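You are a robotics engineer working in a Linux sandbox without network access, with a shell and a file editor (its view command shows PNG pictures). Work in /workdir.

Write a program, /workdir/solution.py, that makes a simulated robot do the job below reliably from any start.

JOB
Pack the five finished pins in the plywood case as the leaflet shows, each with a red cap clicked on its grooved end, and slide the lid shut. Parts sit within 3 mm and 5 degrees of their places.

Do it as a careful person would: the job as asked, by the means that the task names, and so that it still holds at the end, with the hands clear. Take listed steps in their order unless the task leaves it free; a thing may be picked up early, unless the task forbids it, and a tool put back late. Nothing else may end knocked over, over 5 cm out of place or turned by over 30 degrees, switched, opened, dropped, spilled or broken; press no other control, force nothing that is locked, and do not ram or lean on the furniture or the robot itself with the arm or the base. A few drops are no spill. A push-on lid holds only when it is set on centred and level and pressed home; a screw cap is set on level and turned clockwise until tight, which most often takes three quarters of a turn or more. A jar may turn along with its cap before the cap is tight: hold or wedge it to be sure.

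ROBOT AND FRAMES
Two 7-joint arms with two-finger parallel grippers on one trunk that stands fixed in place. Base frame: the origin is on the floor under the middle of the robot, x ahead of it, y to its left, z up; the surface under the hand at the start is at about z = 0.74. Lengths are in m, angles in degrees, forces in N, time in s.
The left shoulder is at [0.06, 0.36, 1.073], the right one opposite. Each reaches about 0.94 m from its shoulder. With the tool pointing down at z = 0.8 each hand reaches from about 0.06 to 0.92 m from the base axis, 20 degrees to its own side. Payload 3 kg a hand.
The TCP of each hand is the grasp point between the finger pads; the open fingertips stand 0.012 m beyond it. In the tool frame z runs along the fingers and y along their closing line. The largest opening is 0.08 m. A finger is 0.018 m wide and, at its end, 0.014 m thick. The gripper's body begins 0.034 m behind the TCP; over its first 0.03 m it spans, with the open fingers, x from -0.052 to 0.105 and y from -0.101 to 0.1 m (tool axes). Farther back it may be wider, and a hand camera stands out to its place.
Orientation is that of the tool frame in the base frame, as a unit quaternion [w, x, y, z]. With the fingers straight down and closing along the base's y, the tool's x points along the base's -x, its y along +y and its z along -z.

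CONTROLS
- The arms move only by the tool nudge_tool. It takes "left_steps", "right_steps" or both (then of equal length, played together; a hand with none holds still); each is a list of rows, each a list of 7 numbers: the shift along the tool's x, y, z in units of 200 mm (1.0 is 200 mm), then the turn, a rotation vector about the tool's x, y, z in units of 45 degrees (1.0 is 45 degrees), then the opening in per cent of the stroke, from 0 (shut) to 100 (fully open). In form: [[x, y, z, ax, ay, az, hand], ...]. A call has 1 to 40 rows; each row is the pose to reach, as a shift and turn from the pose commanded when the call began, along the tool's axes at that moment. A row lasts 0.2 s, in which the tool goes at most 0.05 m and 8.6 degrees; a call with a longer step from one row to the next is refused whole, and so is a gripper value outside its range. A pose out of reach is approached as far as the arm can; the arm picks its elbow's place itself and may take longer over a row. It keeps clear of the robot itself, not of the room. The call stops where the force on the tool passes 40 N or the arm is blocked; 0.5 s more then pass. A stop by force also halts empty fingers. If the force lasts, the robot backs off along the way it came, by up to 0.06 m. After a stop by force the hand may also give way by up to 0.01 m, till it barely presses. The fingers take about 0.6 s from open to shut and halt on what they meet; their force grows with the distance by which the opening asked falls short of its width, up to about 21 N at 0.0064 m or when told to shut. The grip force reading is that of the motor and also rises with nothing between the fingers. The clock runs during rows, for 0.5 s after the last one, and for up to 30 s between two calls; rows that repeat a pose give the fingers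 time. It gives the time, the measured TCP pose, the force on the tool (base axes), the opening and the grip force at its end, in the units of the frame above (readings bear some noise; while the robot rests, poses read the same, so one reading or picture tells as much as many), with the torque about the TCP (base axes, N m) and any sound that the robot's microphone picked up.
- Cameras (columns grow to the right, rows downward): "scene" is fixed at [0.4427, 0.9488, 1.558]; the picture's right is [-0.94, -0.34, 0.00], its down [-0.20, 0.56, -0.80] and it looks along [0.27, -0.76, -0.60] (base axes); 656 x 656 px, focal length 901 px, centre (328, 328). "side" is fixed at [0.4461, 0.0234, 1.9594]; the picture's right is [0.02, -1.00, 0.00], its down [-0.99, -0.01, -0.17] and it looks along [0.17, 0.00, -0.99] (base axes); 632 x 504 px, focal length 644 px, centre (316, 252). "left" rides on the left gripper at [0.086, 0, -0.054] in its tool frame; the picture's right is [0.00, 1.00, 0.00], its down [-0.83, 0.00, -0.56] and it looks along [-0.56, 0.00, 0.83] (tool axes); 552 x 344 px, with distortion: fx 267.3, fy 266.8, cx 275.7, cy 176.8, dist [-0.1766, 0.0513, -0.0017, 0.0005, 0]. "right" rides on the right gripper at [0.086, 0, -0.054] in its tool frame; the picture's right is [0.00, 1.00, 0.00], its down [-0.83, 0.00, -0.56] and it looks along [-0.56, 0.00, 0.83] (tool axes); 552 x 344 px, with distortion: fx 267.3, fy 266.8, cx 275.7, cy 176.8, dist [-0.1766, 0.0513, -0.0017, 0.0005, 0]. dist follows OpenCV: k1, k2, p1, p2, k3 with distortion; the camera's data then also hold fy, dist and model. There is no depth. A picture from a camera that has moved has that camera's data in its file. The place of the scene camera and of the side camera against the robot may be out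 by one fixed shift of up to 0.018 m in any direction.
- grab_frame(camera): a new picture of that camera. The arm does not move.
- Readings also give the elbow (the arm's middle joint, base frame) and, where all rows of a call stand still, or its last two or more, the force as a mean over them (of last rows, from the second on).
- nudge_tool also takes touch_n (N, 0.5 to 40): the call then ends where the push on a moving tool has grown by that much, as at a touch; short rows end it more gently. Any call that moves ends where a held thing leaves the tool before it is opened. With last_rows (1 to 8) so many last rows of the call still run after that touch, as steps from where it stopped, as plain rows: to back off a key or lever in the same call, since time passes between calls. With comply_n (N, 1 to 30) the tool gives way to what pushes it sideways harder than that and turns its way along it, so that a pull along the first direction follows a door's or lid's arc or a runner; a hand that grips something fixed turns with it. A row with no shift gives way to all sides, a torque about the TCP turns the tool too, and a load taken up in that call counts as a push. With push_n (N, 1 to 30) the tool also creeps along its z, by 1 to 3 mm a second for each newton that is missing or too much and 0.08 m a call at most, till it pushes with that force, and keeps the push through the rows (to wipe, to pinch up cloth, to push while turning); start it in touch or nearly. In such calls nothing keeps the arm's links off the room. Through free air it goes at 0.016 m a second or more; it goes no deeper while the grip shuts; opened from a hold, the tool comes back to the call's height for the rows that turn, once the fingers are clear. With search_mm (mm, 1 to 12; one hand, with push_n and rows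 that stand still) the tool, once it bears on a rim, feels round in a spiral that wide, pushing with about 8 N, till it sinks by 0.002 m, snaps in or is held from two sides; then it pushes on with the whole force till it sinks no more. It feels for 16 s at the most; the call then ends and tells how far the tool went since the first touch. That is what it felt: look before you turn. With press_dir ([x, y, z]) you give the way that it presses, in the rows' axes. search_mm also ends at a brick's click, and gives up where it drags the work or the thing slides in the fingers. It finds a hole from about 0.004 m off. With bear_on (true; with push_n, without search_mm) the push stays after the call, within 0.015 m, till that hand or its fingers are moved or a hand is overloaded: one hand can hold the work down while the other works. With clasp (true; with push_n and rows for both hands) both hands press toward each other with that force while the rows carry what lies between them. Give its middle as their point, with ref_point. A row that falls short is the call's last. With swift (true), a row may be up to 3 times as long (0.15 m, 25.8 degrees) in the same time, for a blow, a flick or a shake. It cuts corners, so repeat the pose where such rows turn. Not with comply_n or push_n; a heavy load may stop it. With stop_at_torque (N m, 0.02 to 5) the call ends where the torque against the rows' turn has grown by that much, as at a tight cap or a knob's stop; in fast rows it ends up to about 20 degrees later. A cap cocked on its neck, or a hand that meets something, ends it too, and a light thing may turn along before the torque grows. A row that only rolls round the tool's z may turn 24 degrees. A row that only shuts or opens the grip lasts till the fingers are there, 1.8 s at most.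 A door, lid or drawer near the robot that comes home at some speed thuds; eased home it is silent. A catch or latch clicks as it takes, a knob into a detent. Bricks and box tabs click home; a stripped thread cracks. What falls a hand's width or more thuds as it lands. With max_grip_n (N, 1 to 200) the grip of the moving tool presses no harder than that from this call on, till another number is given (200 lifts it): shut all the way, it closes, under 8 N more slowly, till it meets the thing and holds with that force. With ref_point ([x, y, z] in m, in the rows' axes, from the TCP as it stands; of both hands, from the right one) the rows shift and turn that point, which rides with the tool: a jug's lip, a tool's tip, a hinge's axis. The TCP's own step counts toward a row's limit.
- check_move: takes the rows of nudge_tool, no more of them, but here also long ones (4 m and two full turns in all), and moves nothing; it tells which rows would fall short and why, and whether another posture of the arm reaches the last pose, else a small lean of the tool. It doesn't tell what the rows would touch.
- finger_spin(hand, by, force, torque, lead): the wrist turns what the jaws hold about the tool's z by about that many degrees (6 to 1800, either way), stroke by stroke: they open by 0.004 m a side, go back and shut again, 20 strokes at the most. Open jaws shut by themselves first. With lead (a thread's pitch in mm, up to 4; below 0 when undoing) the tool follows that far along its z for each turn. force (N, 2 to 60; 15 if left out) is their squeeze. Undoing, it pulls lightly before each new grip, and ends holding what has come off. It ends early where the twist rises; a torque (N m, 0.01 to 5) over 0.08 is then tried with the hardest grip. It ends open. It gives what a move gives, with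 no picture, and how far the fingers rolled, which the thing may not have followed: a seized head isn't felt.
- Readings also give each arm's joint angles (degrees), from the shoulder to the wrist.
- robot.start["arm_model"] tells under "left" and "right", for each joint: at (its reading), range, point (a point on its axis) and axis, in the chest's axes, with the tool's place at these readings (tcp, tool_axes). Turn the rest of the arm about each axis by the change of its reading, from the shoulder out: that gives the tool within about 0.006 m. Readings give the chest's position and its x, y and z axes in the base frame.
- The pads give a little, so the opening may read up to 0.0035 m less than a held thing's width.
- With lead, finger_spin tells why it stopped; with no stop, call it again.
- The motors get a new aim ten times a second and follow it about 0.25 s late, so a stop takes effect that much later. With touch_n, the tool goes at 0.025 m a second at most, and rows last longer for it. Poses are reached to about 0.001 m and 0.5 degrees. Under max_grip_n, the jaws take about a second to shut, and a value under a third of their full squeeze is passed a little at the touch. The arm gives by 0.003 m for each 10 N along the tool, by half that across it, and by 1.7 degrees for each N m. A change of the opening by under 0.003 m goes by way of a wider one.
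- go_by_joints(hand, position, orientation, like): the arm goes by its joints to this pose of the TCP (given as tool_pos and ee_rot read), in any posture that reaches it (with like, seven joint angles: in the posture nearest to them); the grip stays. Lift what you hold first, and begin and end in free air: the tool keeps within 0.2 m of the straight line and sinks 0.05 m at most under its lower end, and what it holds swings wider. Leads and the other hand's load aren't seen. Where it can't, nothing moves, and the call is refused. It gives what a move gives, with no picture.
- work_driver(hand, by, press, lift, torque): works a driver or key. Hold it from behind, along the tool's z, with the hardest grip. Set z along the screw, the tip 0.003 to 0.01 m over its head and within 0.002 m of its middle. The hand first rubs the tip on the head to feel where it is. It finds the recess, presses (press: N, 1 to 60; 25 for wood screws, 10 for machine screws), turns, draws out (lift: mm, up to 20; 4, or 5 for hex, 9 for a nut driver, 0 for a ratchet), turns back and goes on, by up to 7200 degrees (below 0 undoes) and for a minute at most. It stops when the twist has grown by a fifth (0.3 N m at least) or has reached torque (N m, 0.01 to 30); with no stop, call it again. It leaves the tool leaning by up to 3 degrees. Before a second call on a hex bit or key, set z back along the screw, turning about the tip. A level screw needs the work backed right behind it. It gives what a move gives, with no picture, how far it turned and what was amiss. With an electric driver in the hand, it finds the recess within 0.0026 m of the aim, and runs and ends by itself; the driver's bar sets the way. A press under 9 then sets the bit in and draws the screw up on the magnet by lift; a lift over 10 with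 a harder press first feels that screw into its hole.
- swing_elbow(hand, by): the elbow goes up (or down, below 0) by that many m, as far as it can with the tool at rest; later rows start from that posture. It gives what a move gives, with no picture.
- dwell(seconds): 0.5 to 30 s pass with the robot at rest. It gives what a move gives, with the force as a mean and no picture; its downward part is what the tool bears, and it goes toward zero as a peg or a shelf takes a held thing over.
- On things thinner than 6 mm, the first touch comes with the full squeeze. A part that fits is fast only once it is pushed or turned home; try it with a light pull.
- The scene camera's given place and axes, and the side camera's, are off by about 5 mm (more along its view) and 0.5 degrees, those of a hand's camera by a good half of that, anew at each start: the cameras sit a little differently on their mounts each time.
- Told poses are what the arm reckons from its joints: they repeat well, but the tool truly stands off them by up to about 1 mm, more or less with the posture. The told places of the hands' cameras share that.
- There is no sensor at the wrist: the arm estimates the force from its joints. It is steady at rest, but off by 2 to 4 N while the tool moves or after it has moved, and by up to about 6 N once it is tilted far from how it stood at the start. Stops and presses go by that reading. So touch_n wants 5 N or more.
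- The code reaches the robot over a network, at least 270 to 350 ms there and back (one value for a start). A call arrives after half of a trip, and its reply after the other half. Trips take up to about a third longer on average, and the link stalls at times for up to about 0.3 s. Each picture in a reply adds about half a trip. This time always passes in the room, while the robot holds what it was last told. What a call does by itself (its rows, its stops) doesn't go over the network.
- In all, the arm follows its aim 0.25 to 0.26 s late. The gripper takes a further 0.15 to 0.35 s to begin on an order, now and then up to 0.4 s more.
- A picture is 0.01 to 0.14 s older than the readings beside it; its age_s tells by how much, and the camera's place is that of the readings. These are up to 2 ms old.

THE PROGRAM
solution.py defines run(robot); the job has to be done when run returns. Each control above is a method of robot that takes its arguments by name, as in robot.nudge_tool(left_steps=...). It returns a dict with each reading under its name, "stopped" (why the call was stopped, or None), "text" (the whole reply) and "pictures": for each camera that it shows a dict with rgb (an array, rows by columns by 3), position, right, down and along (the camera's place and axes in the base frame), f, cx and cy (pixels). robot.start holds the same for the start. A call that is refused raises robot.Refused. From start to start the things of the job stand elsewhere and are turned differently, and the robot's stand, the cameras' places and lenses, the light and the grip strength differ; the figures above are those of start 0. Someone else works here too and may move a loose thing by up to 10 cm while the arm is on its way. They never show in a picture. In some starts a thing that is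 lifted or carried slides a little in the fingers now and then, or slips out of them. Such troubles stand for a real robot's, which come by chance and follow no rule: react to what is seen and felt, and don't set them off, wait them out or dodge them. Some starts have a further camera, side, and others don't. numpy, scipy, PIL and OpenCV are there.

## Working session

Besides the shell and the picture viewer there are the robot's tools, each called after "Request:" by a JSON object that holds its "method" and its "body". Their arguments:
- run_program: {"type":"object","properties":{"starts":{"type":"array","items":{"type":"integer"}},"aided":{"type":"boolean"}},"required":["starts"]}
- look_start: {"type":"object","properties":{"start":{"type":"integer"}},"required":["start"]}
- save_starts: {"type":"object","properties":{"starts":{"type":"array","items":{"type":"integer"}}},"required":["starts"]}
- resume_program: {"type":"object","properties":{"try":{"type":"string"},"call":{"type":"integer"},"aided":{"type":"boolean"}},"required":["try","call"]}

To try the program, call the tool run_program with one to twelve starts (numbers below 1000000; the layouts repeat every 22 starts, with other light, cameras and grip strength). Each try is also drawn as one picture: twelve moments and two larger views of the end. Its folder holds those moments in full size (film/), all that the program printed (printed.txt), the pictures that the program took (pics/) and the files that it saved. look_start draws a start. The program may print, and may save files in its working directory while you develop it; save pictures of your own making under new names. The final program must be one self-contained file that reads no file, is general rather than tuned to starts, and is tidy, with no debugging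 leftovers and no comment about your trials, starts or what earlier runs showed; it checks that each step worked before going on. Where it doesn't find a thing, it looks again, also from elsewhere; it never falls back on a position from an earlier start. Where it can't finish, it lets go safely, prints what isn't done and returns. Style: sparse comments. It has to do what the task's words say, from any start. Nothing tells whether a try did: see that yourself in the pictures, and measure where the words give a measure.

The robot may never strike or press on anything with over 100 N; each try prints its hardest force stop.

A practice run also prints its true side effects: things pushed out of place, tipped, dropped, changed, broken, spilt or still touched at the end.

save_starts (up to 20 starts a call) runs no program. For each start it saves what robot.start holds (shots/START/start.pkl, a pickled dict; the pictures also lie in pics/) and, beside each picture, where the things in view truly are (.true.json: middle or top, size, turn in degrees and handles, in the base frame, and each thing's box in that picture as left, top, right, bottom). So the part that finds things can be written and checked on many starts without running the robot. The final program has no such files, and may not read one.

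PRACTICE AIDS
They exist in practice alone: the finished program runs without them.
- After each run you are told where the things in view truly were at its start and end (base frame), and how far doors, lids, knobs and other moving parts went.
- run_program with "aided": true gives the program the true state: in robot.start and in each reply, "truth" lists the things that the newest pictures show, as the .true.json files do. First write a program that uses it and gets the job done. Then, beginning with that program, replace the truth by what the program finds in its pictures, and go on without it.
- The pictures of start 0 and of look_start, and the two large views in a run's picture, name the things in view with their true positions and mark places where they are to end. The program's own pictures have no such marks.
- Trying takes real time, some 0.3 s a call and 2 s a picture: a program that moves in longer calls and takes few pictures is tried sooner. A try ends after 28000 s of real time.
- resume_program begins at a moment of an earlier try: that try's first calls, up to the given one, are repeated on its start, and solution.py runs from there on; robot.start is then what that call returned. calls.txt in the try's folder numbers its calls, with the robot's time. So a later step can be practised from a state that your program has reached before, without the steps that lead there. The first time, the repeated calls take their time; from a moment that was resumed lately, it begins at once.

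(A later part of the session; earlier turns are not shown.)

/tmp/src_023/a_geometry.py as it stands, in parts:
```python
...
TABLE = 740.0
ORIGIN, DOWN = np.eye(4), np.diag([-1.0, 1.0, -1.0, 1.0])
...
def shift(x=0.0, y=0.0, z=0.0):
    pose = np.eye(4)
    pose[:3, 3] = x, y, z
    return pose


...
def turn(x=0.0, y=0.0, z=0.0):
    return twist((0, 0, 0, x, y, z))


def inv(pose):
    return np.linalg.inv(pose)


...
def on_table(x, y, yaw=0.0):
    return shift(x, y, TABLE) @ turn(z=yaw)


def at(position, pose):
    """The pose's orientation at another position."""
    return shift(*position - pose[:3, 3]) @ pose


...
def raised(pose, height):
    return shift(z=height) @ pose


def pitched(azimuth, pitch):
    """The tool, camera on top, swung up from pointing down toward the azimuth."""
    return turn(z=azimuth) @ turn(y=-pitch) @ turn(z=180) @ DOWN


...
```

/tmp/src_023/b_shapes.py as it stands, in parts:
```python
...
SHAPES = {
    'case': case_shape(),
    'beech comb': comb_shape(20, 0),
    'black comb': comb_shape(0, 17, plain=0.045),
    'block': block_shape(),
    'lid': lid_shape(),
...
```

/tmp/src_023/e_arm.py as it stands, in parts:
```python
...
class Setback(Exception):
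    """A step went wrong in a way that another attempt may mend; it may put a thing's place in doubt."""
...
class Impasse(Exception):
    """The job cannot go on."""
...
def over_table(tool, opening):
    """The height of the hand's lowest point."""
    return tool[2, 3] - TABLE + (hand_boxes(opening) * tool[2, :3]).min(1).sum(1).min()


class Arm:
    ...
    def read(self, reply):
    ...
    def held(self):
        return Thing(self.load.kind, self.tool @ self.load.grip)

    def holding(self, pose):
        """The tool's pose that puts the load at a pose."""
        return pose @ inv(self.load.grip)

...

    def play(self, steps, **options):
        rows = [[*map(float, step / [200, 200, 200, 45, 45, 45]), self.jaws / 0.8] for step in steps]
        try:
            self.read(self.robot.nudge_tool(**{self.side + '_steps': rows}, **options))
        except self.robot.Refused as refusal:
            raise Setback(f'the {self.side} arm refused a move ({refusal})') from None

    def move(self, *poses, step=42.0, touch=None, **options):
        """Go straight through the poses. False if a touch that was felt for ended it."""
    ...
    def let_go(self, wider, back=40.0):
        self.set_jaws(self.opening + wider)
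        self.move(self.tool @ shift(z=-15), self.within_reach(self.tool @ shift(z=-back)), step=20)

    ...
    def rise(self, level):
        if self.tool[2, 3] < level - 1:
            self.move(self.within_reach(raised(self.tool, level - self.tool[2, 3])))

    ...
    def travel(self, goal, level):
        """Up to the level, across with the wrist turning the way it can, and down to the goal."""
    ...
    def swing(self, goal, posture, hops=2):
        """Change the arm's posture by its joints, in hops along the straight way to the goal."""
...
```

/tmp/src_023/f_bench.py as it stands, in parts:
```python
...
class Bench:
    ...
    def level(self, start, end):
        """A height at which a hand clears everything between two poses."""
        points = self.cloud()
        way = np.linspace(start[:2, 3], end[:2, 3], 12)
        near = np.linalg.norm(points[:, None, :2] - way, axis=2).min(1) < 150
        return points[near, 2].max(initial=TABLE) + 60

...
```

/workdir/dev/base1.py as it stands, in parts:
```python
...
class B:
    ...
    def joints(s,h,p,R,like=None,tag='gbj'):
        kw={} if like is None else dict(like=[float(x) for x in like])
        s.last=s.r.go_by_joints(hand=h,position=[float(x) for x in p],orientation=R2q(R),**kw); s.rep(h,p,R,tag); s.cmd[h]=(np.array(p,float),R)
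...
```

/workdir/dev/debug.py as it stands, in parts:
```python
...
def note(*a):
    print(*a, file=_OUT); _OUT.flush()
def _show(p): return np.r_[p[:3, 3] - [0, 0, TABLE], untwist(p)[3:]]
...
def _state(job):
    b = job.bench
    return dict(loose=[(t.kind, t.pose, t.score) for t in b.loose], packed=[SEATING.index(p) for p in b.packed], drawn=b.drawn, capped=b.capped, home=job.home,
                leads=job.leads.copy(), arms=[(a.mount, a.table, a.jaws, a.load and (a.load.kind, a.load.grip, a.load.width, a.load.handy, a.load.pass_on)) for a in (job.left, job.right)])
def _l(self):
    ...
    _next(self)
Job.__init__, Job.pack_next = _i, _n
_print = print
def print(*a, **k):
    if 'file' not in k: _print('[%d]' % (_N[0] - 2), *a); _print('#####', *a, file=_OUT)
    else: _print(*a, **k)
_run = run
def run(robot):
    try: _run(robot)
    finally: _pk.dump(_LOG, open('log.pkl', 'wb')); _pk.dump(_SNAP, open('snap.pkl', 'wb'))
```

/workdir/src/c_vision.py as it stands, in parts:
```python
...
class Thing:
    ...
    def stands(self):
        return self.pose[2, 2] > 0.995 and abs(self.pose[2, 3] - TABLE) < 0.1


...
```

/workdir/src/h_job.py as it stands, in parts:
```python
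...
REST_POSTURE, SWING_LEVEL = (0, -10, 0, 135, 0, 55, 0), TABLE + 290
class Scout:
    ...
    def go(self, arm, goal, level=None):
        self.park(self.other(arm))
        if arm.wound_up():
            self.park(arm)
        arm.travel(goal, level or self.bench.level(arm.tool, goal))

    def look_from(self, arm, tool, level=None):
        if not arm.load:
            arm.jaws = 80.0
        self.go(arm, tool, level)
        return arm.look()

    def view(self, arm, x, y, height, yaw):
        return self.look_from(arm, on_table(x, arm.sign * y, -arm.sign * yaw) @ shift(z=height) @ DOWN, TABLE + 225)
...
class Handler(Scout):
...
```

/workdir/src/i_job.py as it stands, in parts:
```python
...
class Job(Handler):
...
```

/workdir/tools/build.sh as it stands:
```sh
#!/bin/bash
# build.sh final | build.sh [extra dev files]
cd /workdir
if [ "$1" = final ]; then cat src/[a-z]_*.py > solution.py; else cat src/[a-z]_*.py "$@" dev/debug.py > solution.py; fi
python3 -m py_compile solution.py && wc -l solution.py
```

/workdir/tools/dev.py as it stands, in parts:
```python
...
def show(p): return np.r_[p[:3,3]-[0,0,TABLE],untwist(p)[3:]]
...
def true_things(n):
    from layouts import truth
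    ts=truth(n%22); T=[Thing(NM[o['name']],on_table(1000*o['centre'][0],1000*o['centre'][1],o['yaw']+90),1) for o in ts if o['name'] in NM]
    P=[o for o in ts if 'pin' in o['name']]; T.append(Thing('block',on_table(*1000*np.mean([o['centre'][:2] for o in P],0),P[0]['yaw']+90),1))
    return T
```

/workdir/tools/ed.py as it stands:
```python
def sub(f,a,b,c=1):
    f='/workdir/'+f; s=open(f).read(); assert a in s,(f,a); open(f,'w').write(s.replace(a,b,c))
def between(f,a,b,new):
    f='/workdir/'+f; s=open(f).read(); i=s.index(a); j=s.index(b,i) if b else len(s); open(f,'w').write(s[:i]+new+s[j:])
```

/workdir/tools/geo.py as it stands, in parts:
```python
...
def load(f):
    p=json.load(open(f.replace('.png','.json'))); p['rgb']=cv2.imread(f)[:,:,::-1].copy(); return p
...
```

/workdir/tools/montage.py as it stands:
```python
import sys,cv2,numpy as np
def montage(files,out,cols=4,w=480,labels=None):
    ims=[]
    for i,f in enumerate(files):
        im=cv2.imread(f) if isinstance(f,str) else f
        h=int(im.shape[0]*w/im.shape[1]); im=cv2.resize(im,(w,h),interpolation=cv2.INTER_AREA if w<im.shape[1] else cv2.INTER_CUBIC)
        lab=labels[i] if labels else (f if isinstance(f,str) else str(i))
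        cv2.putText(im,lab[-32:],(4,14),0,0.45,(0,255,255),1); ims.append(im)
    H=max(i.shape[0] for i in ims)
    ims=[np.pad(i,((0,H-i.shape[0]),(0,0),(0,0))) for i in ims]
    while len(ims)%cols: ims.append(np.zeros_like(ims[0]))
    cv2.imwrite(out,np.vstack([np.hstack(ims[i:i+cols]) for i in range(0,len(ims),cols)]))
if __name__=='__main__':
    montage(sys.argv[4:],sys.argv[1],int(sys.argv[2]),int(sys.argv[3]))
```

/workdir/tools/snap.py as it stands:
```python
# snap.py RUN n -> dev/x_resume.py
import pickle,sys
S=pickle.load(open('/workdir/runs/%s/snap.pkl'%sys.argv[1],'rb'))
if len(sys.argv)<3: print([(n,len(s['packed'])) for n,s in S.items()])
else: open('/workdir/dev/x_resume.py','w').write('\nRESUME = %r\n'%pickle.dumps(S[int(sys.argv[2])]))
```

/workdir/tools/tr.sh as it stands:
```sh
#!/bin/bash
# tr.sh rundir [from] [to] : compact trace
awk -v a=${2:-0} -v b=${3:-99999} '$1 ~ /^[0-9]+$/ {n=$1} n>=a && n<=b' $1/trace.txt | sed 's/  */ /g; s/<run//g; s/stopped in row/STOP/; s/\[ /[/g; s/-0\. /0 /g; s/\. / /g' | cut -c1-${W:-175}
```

```bash
cd /workdir && ./py - <<'EOF'
from ed import *
sub('dev/debug.py','Job.__init__, Job.pack_next = _i, _n','''Job.__init__, Job.pack_next = _i, _n
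_tackle, _hunt = Handler.tackle, Scout.hunt
def _snap(self, why):
    _SNAP[_N[0] - 2] = dict(_state(self), n=_N[0] - 2); note('      SNAP', _N[0] - 2, why)
def _t(self, things):
    if not things[0].stands(): _snap(self, 'tackle ' + things[0].kind)
    return _tackle(self, things)
def _h(self, kind):
    _snap(self, 'hunt ' + kind); return _hunt(self, kind)
Handler.tackle, Scout.hunt = _t, _h''')
sub('dev/debug.py','leads=job.leads.copy()','leads={k: list(v) for k, v in job.leads.items()}')
EOF
cat > dev/x_lay.py <<'EOF'

_fetch = Handler.fetch; _LAID = Counter()
def _f(self, kind):
    arm = _fetch(self, kind)
    plan = LAY.get(kind, [])
    if _LAID[kind] < len(plan) and plan[_LAID[kind]]:
        x, y, yaw, roll, h = plan[_LAID[kind]]; _LAID[kind] += 1
        shape = SHAPES[kind]
        base = turn(y=90) @ turn(z=180) if kind == 'capped pin' else ORIGIN
        tool = arm.holding(on_table(x, y, yaw) @ shift(z=h) @ turn(y=roll) @ base @ inv(shape.middle))
        tool = raised(tool, max(0, 4 - over_table(tool, 50)))
        self.go(arm, raised(tool, 30)); arm.move(tool, step=10)
        part = arm.held(); arm.let_go(25)
        print('LAID', kind, _show(part.pose).round())
        raise Setback('laid', part)
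    _LAID[kind] += 1
    return arm
Handler.fetch = _f
_pack_next2 = Job.pack_next
def _pn(self):
    if len(self.bench.packed) >= STOP_AT: raise Impasse('test')
    _pack_next2(self)
Job.pack_next = _pn
EOF
cat > dev/x_cfg.py <<'EOF'

LAY = {'beech comb': [(610, -250, 0, -50, 14), None, (620, -260, 20, 50, 14)]}
STOP_AT = 2
EOF
./py tools/snap.py 015_start10; ./py - <<'EOF'
from dev import *
for n in (3,10,12,18,19,21):
    print(n,[(t.kind[:3],*show(t.pose)[[0,1,5]].round().astype(int).tolist()) for t in true_things(n) if t.kind!='cap'])
EOF
```

```text
3 [('cas', 785, -41, 5), ('bee', 790, -299, 1), ('bla', 836, 186, 7), ('bee', 865, -248, 15), ('bla', 881, 212, 4), ('lid', 642, -281, -2), ('blo', 745, 224, 6)]
10 [('cas', 791, -32, 0), ('bee', 806, -263, 4), ('bla', 823, 240, 19), ('bee', 889, -269, -22), ('bla', 937, 241, 2), ('lid', 643, -253, -5), ('blo', 720, 215, 1)]
12 [('cas', 755, -26, -7), ('bee', 793, -250, -1), ('bla', 833, 251, 12), ('bee', 889, -268, 11), ('bla', 898, 194, 7), ('lid', 646, -302, -13), ('blo', 741, 224, -5)]
18 [('cas', 777, -28, -9), ('bee', 784, -276, -1), ('bla', 840, 227, 4), ('bee', 871, -292, 31), ('bla', 927, 236, 10), ('lid', 643, -258, 0), ('blo', 753, 211, 3)]
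19 [('cas', 763, -44, 8), ('bee', 790, -263, 2), ('bla', 829, 262, -14), ('bee', 919, -218, 3), ('bla', 900, 198, 7), ('lid', 632, -310, 2), ('blo', 743, 274, 1)]
21 [('cas', 810, -49, 1), ('bee', 797, -250, 0), ('bla', 846, 232, 0), ('bee', 852, -273, 18), ('bla', 891, 155, -11), ('lid', 656, -368, 17), ('blo', 742, 243, -15)]Traceback (most recent call last):
  File "/workdir/tools/snap.py", line 3, in <module>
    S=pickle.load(open('/workdir/runs/%s/snap.pkl'%sys.argv[1],'rb'))
                  ~~~~^^^^^^^^^^^^^^^^^^^^^^^^^^^^^^^^^^^^^^^^^^^^^^
FileNotFoundError: [Errno 2] No such file or directory: '/workdir/runs/015_start10/snap.pkl'
```

```bash
cd /workdir && cat > dev/x_cfg.py <<'EOF'

LAY = {'beech comb': [(775, -275, 0, -50, 14), None, (570, -470, 0, 50, 14)]}
STOP_AT = 2
EOF
tools/build.sh dev/x_cfg.py dev/x_lay.py
```

```text
2018 solution.py
```

Request:
{"method": "run_program", "body": {"starts": [18], "aided": true}}

```text
start 18: the program ran to its end; ended at 365 s after 152 calls; force stops 0; side effects: none; picture: runs/025_start18/film.png
truly, at the start (base frame, m): plywood case middle [0.777, -0.028, 0.769], turned -99.0 degrees; beech comb middle [0.784, -0.276, 0.75], turned -91.0 degrees; black comb middle [0.84, 0.227, 0.748], turned -86.0 degrees; beech comb middle [0.871, -0.292, 0.75], turned -59.0 degrees; black comb middle [0.927, 0.236, 0.748], turned -80.0 degrees; finished steel pin middle [0.748, 0.301, 0.823], turned -87.0 degrees; finished steel pin middle [0.751, 0.256, 0.823], turned -87.0 degrees; finished steel pin middle [0.753, 0.211, 0.823], turned -87.0 degrees; finished steel pin middle [0.756, 0.166, 0.823], turned -87.0 degrees; finished steel pin middle [0.758, 0.121, 0.823], turned -87.0 degrees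; sliding plywood lid middle [0.643, -0.258, 0.752], turned -90.0 degrees; red end cap middle [0.68, 0.299, 0.749], turned -124.0 degrees; red end cap middle [0.565, 0.26, 0.749], turned -109.0 degrees; red end cap middle [0.567, 0.166, 0.749], turned -54.0 degrees; red end cap middle [0.634, 0.251, 0.749], turned -91.0 degrees; red end cap middle [0.555, 0.082, 0.749], turned -105.0 degrees
truly, at the end (base frame, m): plywood case middle [0.68, -0.032, 0.769], turned -101.0 degrees; beech comb middle [0.642, -0.024, 0.756], turned -101.0 degrees; black comb middle [0.84, 0.227, 0.748], turned -86.0 degrees; beech comb middle [0.717, -0.039, 0.756], turned 79.0 degrees; black comb middle [0.927, 0.236, 0.748], turned -80.0 degrees; finished steel pin middle [0.748, 0.301, 0.823], turned -87.0 degrees; finished steel pin middle [0.751, 0.256, 0.823], turned -87.0 degrees; finished steel pin middle [0.753, 0.211, 0.823], turned -87.0 degrees; finished steel pin middle [0.756, 0.166, 0.823], turned -87.0 degrees; finished steel pin middle [0.758, 0.121, 0.823], turned -87.0 degrees; sliding plywood lid middle [0.643, -0.258, 0.752], turned -90.0 degrees; red end cap middle [0.68, 0.299, 0.749], turned -124.0 degrees; red end cap middle [0.565, 0.26, 0.749], turned -109.0 degrees; red end cap middle [0.567, 0.166, 0.749], turned -54.0 degrees; red end cap middle [0.634, 0.251, 0.749], turned -91.0 degrees; red end cap middle [0.555, 0.082, 0.749], turned -105.0 degrees
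[41] LAID beech comb [ 783. -275.   46.   -0.  -50.   -0.]
[41] Setback: laid.
[44] Setback: the right arm did not get there (None).
[47] Setback: the right arm did not get there (None).
[128] Setback: the left arm did not get there (None).
[149] Not done, as test. Still to go in: 5 x capped pin, 2 x black comb, 1 x lid.
```

```bash
cd /workdir && W=175 tools/tr.sh runs/025_start18 36 135 | grep -v "LOOK"
```

```text
 36 74.6 r lift<take<tackle [783.8 -292.2 62.4] yaw 88.4 [-0.2 -0.2] w 10.9 F [-0.9 0 -1.6] q -8 53 17 80 -18 49 -74 
 37 77.7 r travel<go<pack_comb [766.4 -291.2 90.5] yaw 90.3 [0 -49.8] w 10.9 F [-1.7 -0.5 -0.8] q 33 53 -36 112 -21 -31 -44 
 38 79.7 r pack_comb [765.6 -291 60.4] yaw 89.6 [-0.4 -50.1] w 10.9 F [-0.7 -0.3 -1.1] q 32 57 -34 110 -16 -32 -47 
 39 81.3 r set_jaws<let_go<pack_comb [765.6 -291 60.4] yaw 89.6 [-0.4 -50.1] w 35.8 F [-0.6 -0.4 -1 ] q 32 57 -34 110 -16 -32 -47 
 40 82.7 r let_go<pack_comb [744.7 -290.7 78.9] yaw 89.6 [-0.4 -50.1] w 35.8 F [-0.1 -0.5 -0.6] q 23 48 -18 117 0 -33 -73 
 41 83.8 r let_go<pack_comb [738.6 -290 84.1] yaw 89.6 [-0.5 -49.7] w 35.8 F [0 -0.3 -0.6] q 23 47 -18 119 0 -32 -73 
##### LAID beech comb [783 -275 46 0 -50 -0.]
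##### Setback: laid.
 42 84.8 r set_jaws<let_go<draw_back [738.6 -290.3 84.1] yaw 89.6 [-0.5 -49.5] w 35.8 F [-0.1 -0.3 -0.8] q 23 47 -18 119 0 -32 -73 
 43 85.8 r let_go<draw_back [731.2 -290.3 91.4] yaw 89.6 [-0.6 -49.6] w 35.8 F [-0.1 -0.8 -1.6] q 24 45 -19 121 0 -33 -73 
 44 86.8 r let_go<draw_back [722.5 -290.4 99.1] yaw 89.6 [-0.5 -49.5] w 35.8 F [-0.1 -0.7 0.6] q 25 43 -19 123 0 -33 -73 
##### Setback: the right arm did not get there (None).
 45 87.8 r set_jaws<let_go<draw_back [722.8 -290.1 99.2] yaw 89.6 [-0.5 -49.5] w 35.8 F [-0.3 -0.8 0 ] q 25 43 -19 123 0 -33 -73 
 46 89.1 r let_go<draw_back [712.1 -289.4 111 ] yaw 89.7 [-0.5 -49 ] w 35.8 F [0 -1.2 -1.8] q 23 40 -16 126 3 -33 -78 
 47 90.1 r let_go<draw_back [708.7 -289.7 113.7] yaw 89.7 [-0.5 -49 ] w 35.8 F [-0.8 -0.5 -1.6] q 25 39 -18 127 1 -33 -75 
##### Setback: the right arm did not get there (None).
 48 91.1 r set_jaws<let_go<draw_back [708.9 -289.5 113.8] yaw 89.7 [-0.5 -49 ] w 35.8 F [-0.8 -0.4 -1.4] q 25 39 -18 127 1 -33 -75 
 49 92.3 r let_go<draw_back [691.6 -288.5 131.3] yaw 89.7 [-0.5 -49 ] w 35.8 F [0.3 -0.2 -1.3] q 30 36 -24 132 -2 -33 -71 
 50 94.1 r rise<draw_back [691.7 -289.7 224.4] yaw 89.7 [-0.5 -49 ] w 35.8 F [-1 0.1 -1.8] q 36 22 -30 135 -2 -22 -76 
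 SNAP 50 hunt beech comb
 51 98.5 r travel<go<look_round [718.1 -274.8 260 ] yaw 0.1 [-0.2 0.2] w 80.0 F [0.1 -1.1 -0.2] q 47 33 -48 95 27 64 -9 
 53 102.4 r travel<go<look_round [759.6 -330.6 259.2] yaw 74.6 [0.3 -0.2] w 80.0 F [-0.2 -0.5 0.7] q 28 35 -34 86 21 66 -84 
 55 106.9 r travel<go<look_round [824.6 -303.9 259.8] yaw 149.9 [0.3 0.3] w 80.0 F [-0.9 -0.2 -0.4] q 14 48 -18 58 14 76 -151 
 fit look_round<hunt<account lid [642.6 -257.6 0 0 0 0.4] d [0.1 0.4 0 0 0 0 ] 0.96 ERR [-0.4 0.4 0 ] tilt 0/0 yaw 0.4
 fit look_round<hunt<account beech comb [871.9 -292.2 0 0 0 31.4] d [1.1 0.5 0 0 0 -0.1] 0.86 ERR [0.9 -0.2 0 ] tilt 0/0 yaw 0.4
 STRAY beech comb [774.9 -275.1 770 ] found 5s
 fit hunt<account beech comb [762 -275.9 7 -10.5 -92.4 -8.6] d [0 0 0 0 0 0.] 0.87 ERR [0.3 0.2 0.5] tilt 90/93 yaw 162.1
 57 118.9 r travel<go<look_round [723.1 -274.4 135.1] yaw 0.3 [-0.1 -0.2] w 80.0 F [0.5 -2 0.5] q 45 44 -44 98 37 53 -14 
 59 122.8 r travel<go<look_round [743.9 -302.4 134.8] yaw 74.7 [0.2 0.3] w 80.0 F [0.1 -0.5 -1.6] q 31 42 -31 93 26 52 -85 
 61 127.3 r travel<go<look_round [778 -288.7 134.8] yaw 150.2 [-0.4 -0.2] w 80.0 F [-0.7 -1.7 0 ] q 18 45 -16 84 14 54 -152 
 fit look_round<hunt<account lid [642.8 -256.7 0 0 0 0.4] d [0.3 0.9 0 0 0 0 ] 0.96 ERR [-0.2 1.3 0 ] tilt 0/0 yaw 0.4
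 fit look_round<hunt<account beech comb [873.1 -292.2 0 0 0 31.4] d [1 -0.7 0 0 0 0 ] 0.87 ERR [2.1 -0.2 0 ] tilt 0/0 yaw 0.4
 fit offset<sits<claim beech comb [717.5 -38.6 5.1 1.2 -0.1 -11.9] d [0 0 -0.9 1.2 0 0 ] 0.21 ERR [-34.5 235.2 9.1] tilt 90/1 yaw 0.1
 STRAY beech comb [752.3 -273.8 770 ] found 5s
 fit hunt<account beech comb [762.4 -275.9 6.7 -9.3 -90.1 -9.1] d [0 0 0 0 0 0.] 0.89 ERR [0.6 0.2 0.6] tilt 90/90 yaw 174.8
 SNAP 62 beech comb 0
 SNAP 62 tackle beech comb
 63 138.8 r travel<go<grasp [764 -269.8 124.8] yaw -8.0 [18.6 -4.1] w 28.5 F [-1.5 0 -0.7] q 29 45 -31 90 51 54 -18 
 64 143.0 r travel<go<grasp [754.8 -258.4 61.2] yaw -101.3 [29.4 -6.2] w 28.5 F [-1.7 -0.6 -1.8] q 30 53 -33 90 72 57 61 
 fit confirm<grasp<take beech comb [762.6 -276.4 6.7 -9.1 -90.1 -9 ] d [0 -0.5 -0.3 0.2 0 0 ] 0.94 ERR [0.8 -0.4 0.6] tilt 90/90 yaw 175.0
 66 145.2 r grasp<take<tackle [757.8 -247.2 41.4] yaw -101.3 [29.4 -6.2] w 28.5 F [-0.2 -1.2 -0.4] q 30 55 -32 88 73 56 61 
 67 147.2 r grasp<take<tackle [761 -234.9 18.5] yaw -101.5 [29.4 -6.3] w 28.5 F [-1 -0.8 0.8] q 29 58 -30 86 74 54 61 
 68 148.5 r set_jaws<close_on<grasp [761 -234.4 18.8] yaw -101.8 [28.9 -6.5] w 18.9 F [-1.1 -0.2 0.8] q 29 58 -30 86 74 54 62 
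 69 150.3 r lift<take<tackle [761 -234.6 58.2] yaw -101.8 [29 -6.4] w 18.9 F [-0.5 -0.1 -2 ] q 30 54 -32 89 72 55 64 
 70 152.8 r travel<go<put_down [769.7 -214.6 37.2] yaw -89.9 [30.3 -0.1] w 18.9 F [-0.6 0.7 -1.3] q 28 60 -30 79 68 62 58 
 71 154.8 r put_down<fetch<pack_comb [770.9 -213.5 18.9] yaw -89.7 [29.7 0.2] w 18.9 F [-2.2 0 3.4] q 27 62 -30 77 68 61 58 
 72 156.5 r set_jaws<let_go<put_down [770.8 -213.5 18.9] yaw -89.7 [29.7 0.4] w 29.1 F [-1 -0.1 -1.1] q 27 62 -30 77 68 62 59 
 73 158.3 r let_go<put_down<fetch [770.7 -234.1 51.3] yaw -89.9 [29.7 0.2] w 29.1 F [-0.3 -0.8 -1.4] q 27 58 -31 80 66 64 58 
 SNAP 73 tackle beech comb
 74 164.2 r travel<go<grasp [770 -292.9 118.1] yaw 63.5 [4.5 1.2] w 40.0 F [0 -0.3 0.2] q 25 47 -26 84 29 56 -75 
 75 166.6 r travel<go<grasp [769.4 -303.5 63.8] yaw 89.8 [-0.1 0.2] w 40.0 F [-0.6 -1.9 -0.1] q 22 52 -22 85 23 49 -98 
 fit confirm<grasp<take beech comb [780.7 -253.1 6 0.3 -90 0.3] d [0 1.8 -0.7 0.3 0 0 ] 0.94 ERR [0.7 0.8 0 ] tilt 90/90 yaw -85.9
 77 168.9 r grasp<take<tackle [770.8 -301.6 41.1] yaw 90.3 [0 -0.2] w 40.0 F [-0.6 -0.7 -0.2] q 23 54 -23 84 26 47 -99 
 78 170.9 r grasp<take<tackle [771.2 -300.3 14.4] yaw 90.3 [0 -0.2] w 40.0 F [-0.8 -0.8 0.8] q 22 57 -22 82 26 45 -99 
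 79 172.4 r set_jaws<close_on<grasp [771.2 -300.3 14.7] yaw 90.3 [0 -0.2] w 18.9 F [-0.4 -0.7 0.5] q 22 57 -22 82 26 45 -99 
 80 174.2 r lift<take<tackle [771.3 -300.8 54.6] yaw 90.3 [-0.1 0.2] w 18.9 F [-0.1 -1.4 -1.1] q 23 53 -22 84 24 48 -98 
 81 179.4 r travel<go<hand_over [531.7 1.1 203 ] yaw 0.2 [45.2 0.1] w 18.9 F [-1.3 -0.4 -1.3] q 45 14 -14 126 77 42 -30 
 82 185.2 l travel<hand_over<fetch [609.1 114.8 284.2] yaw -154.1 [-38.7 -1 ] w 35.8 F [0.1 -0.8 -0.8] q 11 8 6 120 50 50 -170 
 83 187.4 l travel<hand_over<fetch [627.2 54.5 244.4] yaw -180.0 [-44.8 -0.2] w 35.8 F [0.1 -1.2 1.5] q 11 18 11 114 58 46 -201 
 fit hand_over<fetch<pack_comb beech comb [576.7 -0.4 190.1 -35.2 -35 -84.8] d [0 -3 -0.4 -0.2 -0.1 0 ] 0.77 ERR [-1.3 -0.3 0.1] tilt 45/45 yaw 0.2
 85 189.3 l hand_over<fetch<pack_comb [626.6 35.8 223.5] yaw -179.8 [-44.9 0.1] w 35.8 F [0 -1.8 -0.1] q 12 21 12 113 59 44 -201 
 86 191.3 l hand_over<fetch<pack_comb [625.1 15.4 205.7] yaw -180.2 [-44.9 0.6] w 35.8 F [0.2 -0.3 0.8] q 13 24 13 111 60 42 -202 
 87 193.0 l set_jaws<close_on<hand_over [625.2 15.6 205.7] yaw -180.2 [-44.9 0.6] w 11.2 F [1 -0.6 0.4] q 13 24 13 111 60 42 -202 
 88 194.4 r set_jaws<let_go<hand_over [531.6 0.9 203 ] yaw 0.2 [45.2 0.1] w 42.9 F [-1.8 0.1 -2.9] q 45 14 -14 126 77 42 -30 
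 89 196.5 r let_go<hand_over<fetch [531.5 -41.6 245.2] yaw 0.1 [45.2 -0.1] w 42.9 F [-1.9 0.8 -2.2] q 43 6 -16 130 70 44 -26 
 90 200.3 r travel<park<hand_over [499.3 -480.2 309.4] yaw 0.1 [0.3 0 ] w 42.9 F [-0.3 -1.3 -0.6] q 17 -17 -31 138 -10 57 -8 
 91 206.6 l travel<go<put_down [622.3 194.3 216.7] yaw -25.0 [-19.3 -0.4] w 10.9 F [0.5 -2 -0.8] q 24 13 -12 121 31 46 -34 
 92 212.3 l travel<go<put_down [619.2 327.6 41.4] yaw 89.8 [-0.2 0 ] w 10.9 F [1.8 -1.8 -2.5] q 29 34 -24 122 28 28 74 
 93 214.1 l put_down<fetch<pack_comb [620 327.3 22.7] yaw 90.2 [0.5 0 ] w 10.9 F [0.9 0.6 -1.5] q 28 37 -22 121 30 27 74 
 94 215.5 l set_jaws<let_go<put_down [619.6 327.1 21.3] yaw 90.2 [0.2 0 ] w 21.1 F [1.4 -0.3 -1.8] q 28 37 -22 121 30 27 73 
 95 217.3 l let_go<put_down<fetch [620.4 326.8 61.5] yaw 90.2 [0.2 0 ] w 21.1 F [1.5 0.8 -1 ] q 31 32 -26 123 27 30 75 
 96 222.8 l travel<park<go [500.1 479.1 310.2] yaw 0.0 [0 0.3] w 21.1 F [2.2 -1.9 -0.3] q 35 -21 -48 137 -18 59 -1 
 97 226.6 r travel<go<grasp [842.2 -257.3 70.6] yaw -58.8 [3.9 -6.8] w 32.0 F [-0.9 -0.4 -0.7] q 19 62 -19 65 26 50 54 
 fit confirm<grasp<take beech comb [871.9 -292.6 0 0 0 31.5] d [-1.2 0.3 0 0 0 0.1] 0.83 ERR [0.9 -0.6 0 ] tilt 0/0 yaw 0.5
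 99 229.1 r grasp<take<tackle [842.6 -254.2 49.4] yaw -58.4 [3.9 -6.8] w 32.0 F [-1.1 -0.3 -0.6] q 19 64 -18 63 26 49 54 
100 231.1 r grasp<take<tackle [846 -252.4 22 ] yaw -58.4 [4.4 -6.7] w 32.0 F [-1.4 -0.8 0.8] q 18 69 -18 59 26 49 54 
101 232.5 r set_jaws<close_on<grasp [846 -252 22.1] yaw -58.4 [4.4 -6.7] w 11.2 F [-1.7 -1.1 0.5] q 18 69 -18 59 26 49 54 
102 234.3 r lift<take<tackle [845.9 -252.1 61.7] yaw -58.4 [4.4 -6.7] w 11.2 F [-0.9 -1.5 -1.6] q 20 64 -20 62 28 51 53 
103 240.7 r travel<go<put_down [830.1 -303.1 42.1] yaw 89.7 [0 -0.2] w 11.2 F [-0.4 -0.6 -0.6] q 4 64 0 60 0 56 -85 
104 242.7 r put_down<fetch<pack_comb [830 -303 21.6] yaw 90.2 [0 -0.2] w 11.2 F [0.2 -1 0.4] q 4 66 0 59 0 54 -86 
105 244.1 r set_jaws<let_go<put_down [829.9 -303 21.4] yaw 90.1 [-0.1 -0.1] w 21.1 F [-0.2 -1.1 0.8] q 4 66 0 59 0 54 -86 
106 245.9 r let_go<put_down<fetch [829.5 -302.9 61.8] yaw 90.1 [-0.1 -0.1] w 21.1 F [-0.5 -1.8 -3.2] q 4 62 1 62 -1 56 -86 
107 247.7 r travel<go<grasp [830.3 -270.7 72.3] yaw 90.1 [-0.1 -0.1] w 32.0 F [0.1 -0.9 0.2] q 6 62 1 60 -1 58 -83 
 fit confirm<grasp<take beech comb [829.8 -255.1 0 0 0 0 ] d [-0.2 -0.1 0 0 0 0 ] 0.88 ERR [-0.2 -0.1 0 ] tilt 0/0 yaw -180.0
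109 250.2 r grasp<take<tackle [829.5 -271.6 49.5] yaw 90.2 [-0.1 0.2] w 32.0 F [0.3 -0.3 -0.2] q 6 64 1 59 -1 57 -83 
110 252.2 r grasp<take<tackle [829.5 -270.8 22.5] yaw 89.6 [0 -0.2] w 32.0 F [0.2 -0.8 0.4] q 6 67 1 57 -1 55 -83 
111 253.6 r set_jaws<close_on<grasp [829.4 -270.9 22.1] yaw 89.7 [0 -0.2] w 10.9 F [0.3 -1 0.5] q 6 67 1 58 -1 55 -83 
112 255.4 r lift<take<tackle [829.7 -270.8 62 ] yaw 89.7 [0 -0.2] w 10.9 F [-1 -2 -2.2] q 6 62 1 60 -1 57 -82 
113 258.5 r travel<go<hover [713.8 -54.8 105.8] yaw 78.6 [0.2 0 ] w 10.9 F [-0.2 -1 -0.1] q 24 46 1 84 0 50 -53 
 fit check_load<hover<pack_comb beech comb [716.5 -39.8 84.1 0.3 0 -11.4] d [0.8 0.2 -0.4 0 -0.2 -0.1] 0.77 ERR [0.5 0.1 1.1] tilt 0/0 yaw -180.4
 fit confirm<hover<pack_comb case [679.9 -30.7 0 0 0 -11.8] d [-0.5 0.2 0 0 0 0 ] 0.97 ERR [-0.1 -0.7 0 ] tilt 0/0 yaw 0.2
115 262.9 r pack_comb [714.8 -52.9 95.6] yaw 77.7 [7.4 -1.5] w 10.9 F [-0.5 -1.3 -0.2] q 20 45 5 88 4 43 -57 
116 269.9 r pack_comb [714.2 -56 28.4] yaw 78.4 [0 -0.2] w 10.9 F [-3.3 -3.3 8 ] q 24 54 1 81 -1 44 -53 
117 271.5 r set_jaws<let_go<pack_comb [714.2 -56 28.4] yaw 78.4 [0 -0.2] w 18.9 F [-1.1 -1.6 0.9] q 24 54 1 81 -1 44 -53 
118 273.5 r let_go<pack_comb [713.4 -56.9 84.7] yaw 78.4 [0.1 -0.1] w 18.9 F [0.4 -2.1 -1.2] q 24 48 1 84 -1 48 -53 
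119 277.5 r pack_comb [697.3 -34.1 135 ] yaw -12.0 [-0.1 -0.1] w 18.9 F [-1.3 -1.3 0.1] q 38 43 -14 85 12 53 33 
 fit confirm<check_packed<pack_comb case [680.2 -33.9 0 0 0 -11.5] d [0.9 -3.1 0 0 0 0.3] 0.94 ERR [1.2 0.1 0 ] tilt 0/0 yaw -0.5
 fit offset<sits<review beech comb [717.5 -40.7 6.3 -0.2 -0.2 -11.5] d [-0.1 0.8 0.3 -0.2 -0.2 0 ] 0.81 ERR [0.4 0.3 0.3] tilt 0/0 yaw -180.5
 SNAP 120 beech comb 1
121 283.4 r travel<park<go [500.1 -480.2 310.4] yaw -0.1 [0.1 0.1] w 18.9 F [1.5 -0.8 -1 ] q 22 -18 -36 137 -12 58 -6 
122 288.3 l travel<go<grasp [620.9 391.9 72.9] yaw -89.9 [0.2 -0.1] w 32.0 F [0.3 -0.2 -0.3] q 34 34 -36 122 35 34 -117 
 fit confirm<grasp<take beech comb [619.1 373.4 0 0 0 0.2] d [-0.9 -1.6 0 0 0 0.2] 0.85 ERR [-0.9 -0.6 0 ] tilt 0/0 yaw -179.8
124 290.6 l grasp<take<tackle [619.1 390.6 49.5] yaw -89.9 [-0.2 0 ] w 32.0 F [1.4 -0.5 -1.8] q 32 36 -33 122 37 32 -118 
125 292.6 l grasp<take<tackle [618.5 389.3 21.9] yaw -89.9 [-0.2 0 ] w 32.0 F [-0.1 -0.2 -1.6] q 29 40 -30 121 40 30 -120 
126 294.1 l set_jaws<close_on<grasp [618.7 389.7 22.1] yaw -89.6 [0.2 0 ] w 10.9 F [0.9 -0.4 -0.9] q 30 40 -30 121 39 30 -119 
127 295.7 l lift<take<tackle [618.6 389.6 62 ] yaw -89.6 [0.2 0 ] w 10.9 F [1.4 -0.9 -1.3] q 34 35 -35 122 36 33 -117 
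128 301.7 l travel<go<pack_comb [435.3 -227 184.2] yaw -90.0 [-0.2 49.9] w 10.9 F [0.7 -1.2 0.3] q 48 75 -8 23 45 116 -39 
##### Setback: the left arm did not get there (None).
129 303.6 l lift<draw_back [423.3 -207.9 224.3] yaw -90.0 [-0.1 49.9] w 10.9 F [0.8 -1.8 0.8] q 52 56 -12 52 44 111 -47 
130 310.7 l travel<go<put_down [578.8 277.8 217.2] yaw 64.4 [-1.3 7.2] w 10.9 F [1.7 -1.1 0 ] q 71 18 -65 124 23 57 57 
131 313.8 l travel<go<put_down [604.2 359.4 41.9] yaw 89.8 [0.1 -0.1] w 10.9 F [0.7 0.5 -1.4] q 47 42 -44 123 52 36 56 
132 315.8 l put_down<empty_hands [605.8 359.5 22.1] yaw 90.3 [0 -0.2] w 10.9 F [0.1 0.7 0.4] q 45 44 -41 122 54 34 55 
133 317.3 l set_jaws<let_go<put_down [604.8 359 22.2] yaw 90.3 [0 -0.2] w 21.1 F [0.3 0.5 -0.6] q 45 44 -41 122 54 34 55 
134 319.1 l let_go<put_down<empty_hands [605.4 359.1 61.6] yaw 90.3 [0 -0.2] w 21.1 F [1 -0.5 -0.1] q 50 40 -47 124 50 38 57 
 SNAP 134 beech comb 1
135 325.5 l travel<go<grasp [605.7 386.9 217.2] yaw -64.6 [-0.2 0.1] w 32.0 F [0.9 -0.7 -1.3] q 42 12 -45 126 12 46 -76 
```

```bash
cd /workdir && ./py tools/snap.py 025_start18 && ./py tools/snap.py 025_start18 149 && cat > dev/x_cfg.py <<'EOF'

LAY = {'cap': [(600, 120, 0, -55, 14), None, (600, 220, 80, -55, 14), None, (640, 130, -60, -60, 14)]}
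STOP_AT = 5
EOF
python3 - <<'EOF'
s=open('/workdir/dev/x_lay.py').read()
s=s.replace("tool = arm.holding(on_table(x, y, yaw) @ shift(z=h) @ turn(y=roll) @ base @ inv(shape.middle))","tool = arm.holding(on_table(x, y, yaw) @ shift(z=h) @ turn(y=roll) @ base @ inv(shape.middle))\n        if kind == 'cap': tool = at(np.array([x, y, TABLE + 30]), pitched(-20, 52) @ turn(z=yaw / 8))")
open('/workdir/dev/x_lay.py','w').write(s)
EOF
tools/build.sh dev/x_resume.py dev/x_cfg.py dev/x_lay.py
```

```text
[(20, 0), (50, 0), (62, 0), (73, 0), (120, 1), (134, 1), (149, 2)]
2021 solution.py
```

Request:
{"method": "resume_program", "body": {"try": "025_start18", "call": 149, "aided": true}}

```text
start 18: the program ran to its end; ended at 790 s after 192 calls; force stops 0; side effects: none; picture: runs/026_start18/film.png
truly, at the start (base frame, m): plywood case middle [0.777, -0.028, 0.769], turned -99.0 degrees; beech comb middle [0.784, -0.276, 0.75], turned -91.0 degrees; black comb middle [0.84, 0.227, 0.748], turned -86.0 degrees; beech comb middle [0.871, -0.292, 0.75], turned -59.0 degrees; black comb middle [0.927, 0.236, 0.748], turned -80.0 degrees; finished steel pin middle [0.748, 0.301, 0.823], turned -87.0 degrees; finished steel pin middle [0.751, 0.256, 0.823], turned -87.0 degrees; finished steel pin middle [0.753, 0.211, 0.823], turned -87.0 degrees; finished steel pin middle [0.756, 0.166, 0.823], turned -87.0 degrees; finished steel pin middle [0.758, 0.121, 0.823], turned -87.0 degrees; sliding plywood lid middle [0.643, -0.258, 0.752], turned -90.0 degrees; red end cap middle [0.68, 0.299, 0.749], turned -124.0 degrees; red end cap middle [0.565, 0.26, 0.749], turned -109.0 degrees; red end cap middle [0.567, 0.166, 0.749], turned -54.0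 degrees; red end cap middle [0.634, 0.251, 0.749], turned -91.0 degrees; red end cap middle [0.555, 0.082, 0.749], turned -105.0 degrees
truly, at the end (base frame, m): plywood case middle [0.679, -0.034, 0.769], turned -101.0 degrees; beech comb middle [0.642, -0.027, 0.756], turned -101.0 degrees; black comb middle [0.84, 0.227, 0.748], turned -86.0 degrees; beech comb middle [0.716, -0.042, 0.756], turned 79.0 degrees; black comb middle [0.927, 0.236, 0.748], turned -80.0 degrees; finished steel pin middle [0.69, 0.029, 0.766], turned -101.0 degrees; finished steel pin middle [0.664, -0.097, 0.766], turned -101.0 degrees; finished steel pin middle [0.683, -0.003, 0.766], turned -101.0 degrees; finished steel pin middle [0.755, 0.166, 0.823], turned -87.0 degrees; finished steel pin middle [0.758, 0.121, 0.823], turned -87.0 degrees; sliding plywood lid middle [0.643, -0.258, 0.752], turned -90.0 degrees; red end cap middle [0.732, -0.11, 0.766], turned -101.0 degrees; red end cap middle [0.636, 0.135, 0.749], turned 161.0 degrees; red end cap middle [0.551, 0.133, 0.749], turned -109.0 degrees; red end cap middle [0.757, 0.015, 0.766], turned -101.0 degrees; red end cap middle [0.751, -0.016, 0.766], turned -101.0 degrees
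[160] LAID cap [613. 115.  20. -73.  23. 158.]
[160] Setback: laid.
[244] Setback: the left arm did not get there (None).
[292] Setback: the left arm did not get there (None).
[337] Not done, as test. Still to go in: 2 x capped pin, 2 x black comb, 1 x lid.
```

```bash
cd /workdir && W=165 tools/tr.sh runs/026_start18 163 205 | grep -v "LOOK\|look_round" ; W=165 tools/tr.sh runs/026_start18 243 250 | grep -v "LOOK\|look_round"
```

```text
163 390.9 l rise<draw_back [548.7 138.9 225.7] yaw -200.3 [-17.8 -49.1] w 41.0 F [-1.4 -0.3 -0.2] q -32 5 54 134 -158 11 -24 
 SNAP 163 hunt cap
 STRAY cap [606.4 117.7 770 ] found 1s
 fit hunt<account cap [603 106 7.3 -15.2 -86.4 -16 ] d [0 0 0 0 0 -0.] 0.99 ERR [-0.4 0 -0.3] tilt 90/87
 fit claim<hunt<account cap [748.6 301.4 150 0 0 3.1] d [0 0 0 0 0 0.] 0.00 ERR [68.6 2.4 150 ] tilt 0/0
 STRAY cap [594.6 109 770 ] found 1s
 fit hunt<account cap [603.1 106.4 9.1 -16.1 -90.3 -15.8] d [0 0 0 0 0 0.] 0.99 ERR [-0.4 0.5 0.9] tilt 90/91
 SNAP 176 capped pin 2
 SNAP 176 tackle cap
177 432.9 l travel<go<grasp [579.6 117.5 64.2] yaw -20.4 [-5.6 -15.5] w 37.4 F [-0.3 -1.1 -0.6] q 7 30 13 128 -44 8 40 
 fit confirm<grasp<take cap [602.6 106.4 9.1 -15.7 -90.4 -15.4] d [0 -0.2 0.5 0.5 0 0 ] 1.00 ERR [-0.9 0.4 0.9] tilt 90/91
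179 434.8 l grasp<take<tackle [585.1 112.5 42.8] yaw -19.9 [-5.5 -15.5] w 37.4 F [0.6 0.4 -0.4] q 10 34 9 126 -46 6 43 
180 436.9 l grasp<take<tackle [592.1 110.1 16.6] yaw -19.9 [-5.5 -15.5] w 37.4 F [-0.2 -0.7 -0.1] q 13 38 6 122 -47 4 44 
181 438.3 l set_jaws<close_on<grasp [592.1 110.1 16.5] yaw -19.9 [-5.5 -15.5] w 16.3 F [-0.8 -0.2 -0.6] q 13 38 6 122 -47 4 44 
182 439.9 l lift<take<tackle [592.1 109.8 56.9] yaw -19.9 [-5.5 -15.5] w 16.3 F [1.2 0.9 -1.5] q 8 32 12 125 -44 8 40 
183 445.9 l travel<go<put_down [554.9 134.6 118.6] yaw -172.7 [0.6 -52.2] w 16.3 F [0.1 -2 -0.1] q 24 17 2 135 -133 30 -20 
184 447.7 l travel<go<put_down [554.2 134.7 35.8] yaw -179.9 [0.1 -54.1] w 16.3 F [-0.1 -0.3 -1.9] q 25 30 4 132 -142 40 -15 
185 449.8 l put_down<fetch<cap_pin [552.8 135.1 16.2] yaw -180.3 [-0.2 -54.1] w 16.3 F [-0.1 -0.7 -0.2] q 25 33 4 131 -144 42 -14 
186 451.5 l set_jaws<let_go<put_down [553.1 135.1 15.2] yaw -180.3 [-0.2 -54.1] w 26.2 F [-0.3 -1.4 -2.5] q 25 33 4 131 -144 42 -14 
187 453.3 l let_go<put_down<fetch [520.8 134.9 39.2] yaw -180.4 [-0.4 -54.1] w 26.2 F [-0.7 -2 -2.1] q 26 27 5 138 -141 42 -14 
 SNAP 187 hunt cap
 STRAY cap [560 135 770.] found 1s
 fit hunt<account<fetch cap [550.4 132.1 0 0 0 0 ] d [0 0 0 0 0 0.] 0.96 ERR [-0.6 -0.9 0 ] tilt 0/0
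 fit claim<hunt<account cap [748.6 301.4 150 0 0 3.1] d [0 0 0 0 0 0.] 0.00 ERR [68.6 2.4 150 ] tilt 0/0
 STRAY cap [550.4 132.1 770 ] found 1s
 fit hunt<account<fetch cap [550.5 132.5 0 0 0 0 ] d [0 0 0 0 0 -0.] 0.99 ERR [-0.5 -0.5 0 ] tilt 0/0
201 495.3 l travel<go<grasp [633.5 252.9 67 ] yaw -15.1 [0.2 0 ] w 37.8 F [-1.2 -0.8 -0.2] q 16 30 -5 119 4 30 -7 
 fit confirm<grasp<take cap [633.4 250.7 0 0 0 0 ] d [0 -0.2 0 0 0 0 ] 0.99 ERR [-0.6 -0.3 0 ] tilt 0/0
203 497.2 l grasp<take<tackle [633.5 250.1 44.8] yaw -15.1 [0.2 0 ] w 37.8 F [0.6 -0.5 0.1] q 15 33 -4 119 5 28 -7 
204 499.2 l grasp<take<tackle [633.6 250.4 17.7] yaw -15.1 [-0.4 -0.1] w 37.8 F [-0.4 -1.5 -1 ] q 14 37 -3 118 5 25 -8 
205 500.7 l set_jaws<close_on<grasp [633.5 250.3 17.8] yaw -15.1 [-0.4 -0.1] w 16.0 F [0.1 -1.4 -1.1] q 14 37 -3 118 5 25 -8 
243 580.7 l travel<go<cap_pin [591.7 229.9 217.5] yaw -167.9 [-13.4 -39 ] w 15.7 F [-2 -1.7 -0.4] q -45 15 66 148 36 -20 -191 
244 582.7 l travel<go<cap_pin [600.4 220 217.7] yaw -207.0 [-17.1 -47.5] w 15.7 F [-0.3 -1.2 -1.2] q -21 15 35 150 0 -33 -198 
##### Setback: the left arm did not get there (None).
245 584.3 l lift<draw_back [600.2 220.4 257.3] yaw -206.8 [-17.1 -47.5] w 15.7 F [0.2 -0.4 -1.9] q -26 7 38 151 -8 -26 -189 
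246 590.0 l travel<go<put_down [603.3 223.6 227.7] yaw -52.3 [-4 -12.] w 15.7 F [0 0.2 -0.3] q -22 6 35 133 -5 30 -35 
247 593.8 l travel<go<put_down [605.3 223.8 36.8] yaw 0.1 [-0.6 -0.1] w 15.7 F [1.7 -0.7 -0.4] q -6 34 18 122 -21 26 29 
248 595.8 l put_down<empty_hands [605.3 225.2 17.9] yaw 0.6 [0 -0.1] w 15.7 F [-1.7 0.7 3.3] q -5 36 17 121 -24 25 31 
249 598.0 l set_jaws<let_go<put_down [605.8 225.4 17.9] yaw 0.6 [-0.1 0 ] w 25.9 F [-0.8 0.1 -1.2] q -5 37 17 121 -24 25 31 
250 599.9 l let_go<put_down<empty_hands [605.6 225.1 56.4] yaw 0.6 [-0.1 0 ] w 25.9 F [1.5 -1.2 -1.3] q -7 31 20 123 -21 29 29 
 SNAP 250 capped pin 3
```

```bash
cd /workdir && ./py - <<'EOF'
from dev import *
s=pickle.load(open('/workdir/shots/0/start.pkl','rb'))
print(s['arm_model']['left']['range'], s['arm_model']['right']['range'])
EOF
cat runs/0[12]*/trace.txt | grep -E "^ *[0-9]+ +[0-9.]+ [lr] " | sed -E 's/.* ([lr]) ([a-z_<]+) .* q (-?[0-9]+) (-?[0-9]+) (-?[0-9]+) (-?[0-9]+) (-?[0-9]+) (-?[0-9]+) (-?[0-9]+).*/\8 \1 \2/' | awk '$1<0 {c[$2" "$3]++; if($1<m[$2" "$3]) m[$2" "$3]=$1} END{for(k in c) print c[k],m[k],k}' | sort -k2n | head -20
```

```text
[[-164.0, 164.0], [-99.0, 99.0], [-164.0, 164.0], [6.0, 174.0], [-164.0, 164.0], [-33.0, 179.0], [-209.0, 119.0]] [[-164.0, 164.0], [-99.0, 99.0], [-164.0, 164.0], [6.0, 174.0], [-164.0, 164.0], [-33.0, 179.0], [-209.0, 119.0]]
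2 -33 r let_go<pack_comb<run
3 -33 r set_jaws<let_go<draw_back
4 -33 l travel<go<cap_pin
5 -33 r let_go<draw_back<run
1 -32 r pack_comb<run<run
1 -32 r set_jaws<let_go<pack_comb
1 -31 r travel<go<pack_comb
2 -27 l lift<draw_back<run
1 -22 r rise<draw_back<run
```

```bash
cd /workdir && ./py - <<'EOF'
from ed import *
sub('src/h_job.py','''        arm.travel(goal, level or self.bench.level(arm.tool, goal))
''','''        try:
            arm.travel(goal, level or self.bench.level(arm.tool, goal))
        except Setback as setback:
            if arm.stopped or setback.doubted or not arm.bent_back():
                raise
            arm.rise(SWING_LEVEL)
            arm.swing(raised(goal, SWING_LEVEL - goal[2, 3]), arm.wrist_turned_over())
            arm.move(goal)
''')
sub('src/e_arm.py','''    def play(self, steps''','''    def bent_back(self):
        return self.joints[5] < self.model['range'][5][0] + 3

    def wrist_turned_over(self):
        """The posture in which the wrist bends the same way by its other, freer side."""
        roll, bend, spin = self.joints[4:]
        return np.r_[self.joints[:4], np.clip(roll % 360 - 180, -150, 150), -bend, (spin + 45) % 360 - 225]

    def play(self, steps''')
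EOF
./py tools/snap.py 026_start18
```

```text
[(149, 2), (163, 2), (176, 2), (187, 2), (235, 3), (250, 3), (283, 4), (297, 4), (337, 5)]
```

```bash
cd /workdir && ./py tools/snap.py 026_start18 235 && cat > dev/x_cfg.py <<'EOF'

LAY = {'cap': [(600, 220, 80, -55, 14), None, (660, 200, -60, -60, 14)]}
STOP_AT = 5
EOF
sed -i 's/tool = at(np.array(\[x, y, TABLE + 30\]), pitched(-20, 52) @ turn(z=yaw \/ 8))/tool = at(np.array([x, y, TABLE + 30]), pitched(-20, 52) @ turn(z=yaw \/ 8))/' dev/x_lay.py
tools/build.sh dev/x_resume.py dev/x_cfg.py dev/x_lay.py
```

```text
2036 solution.py
```

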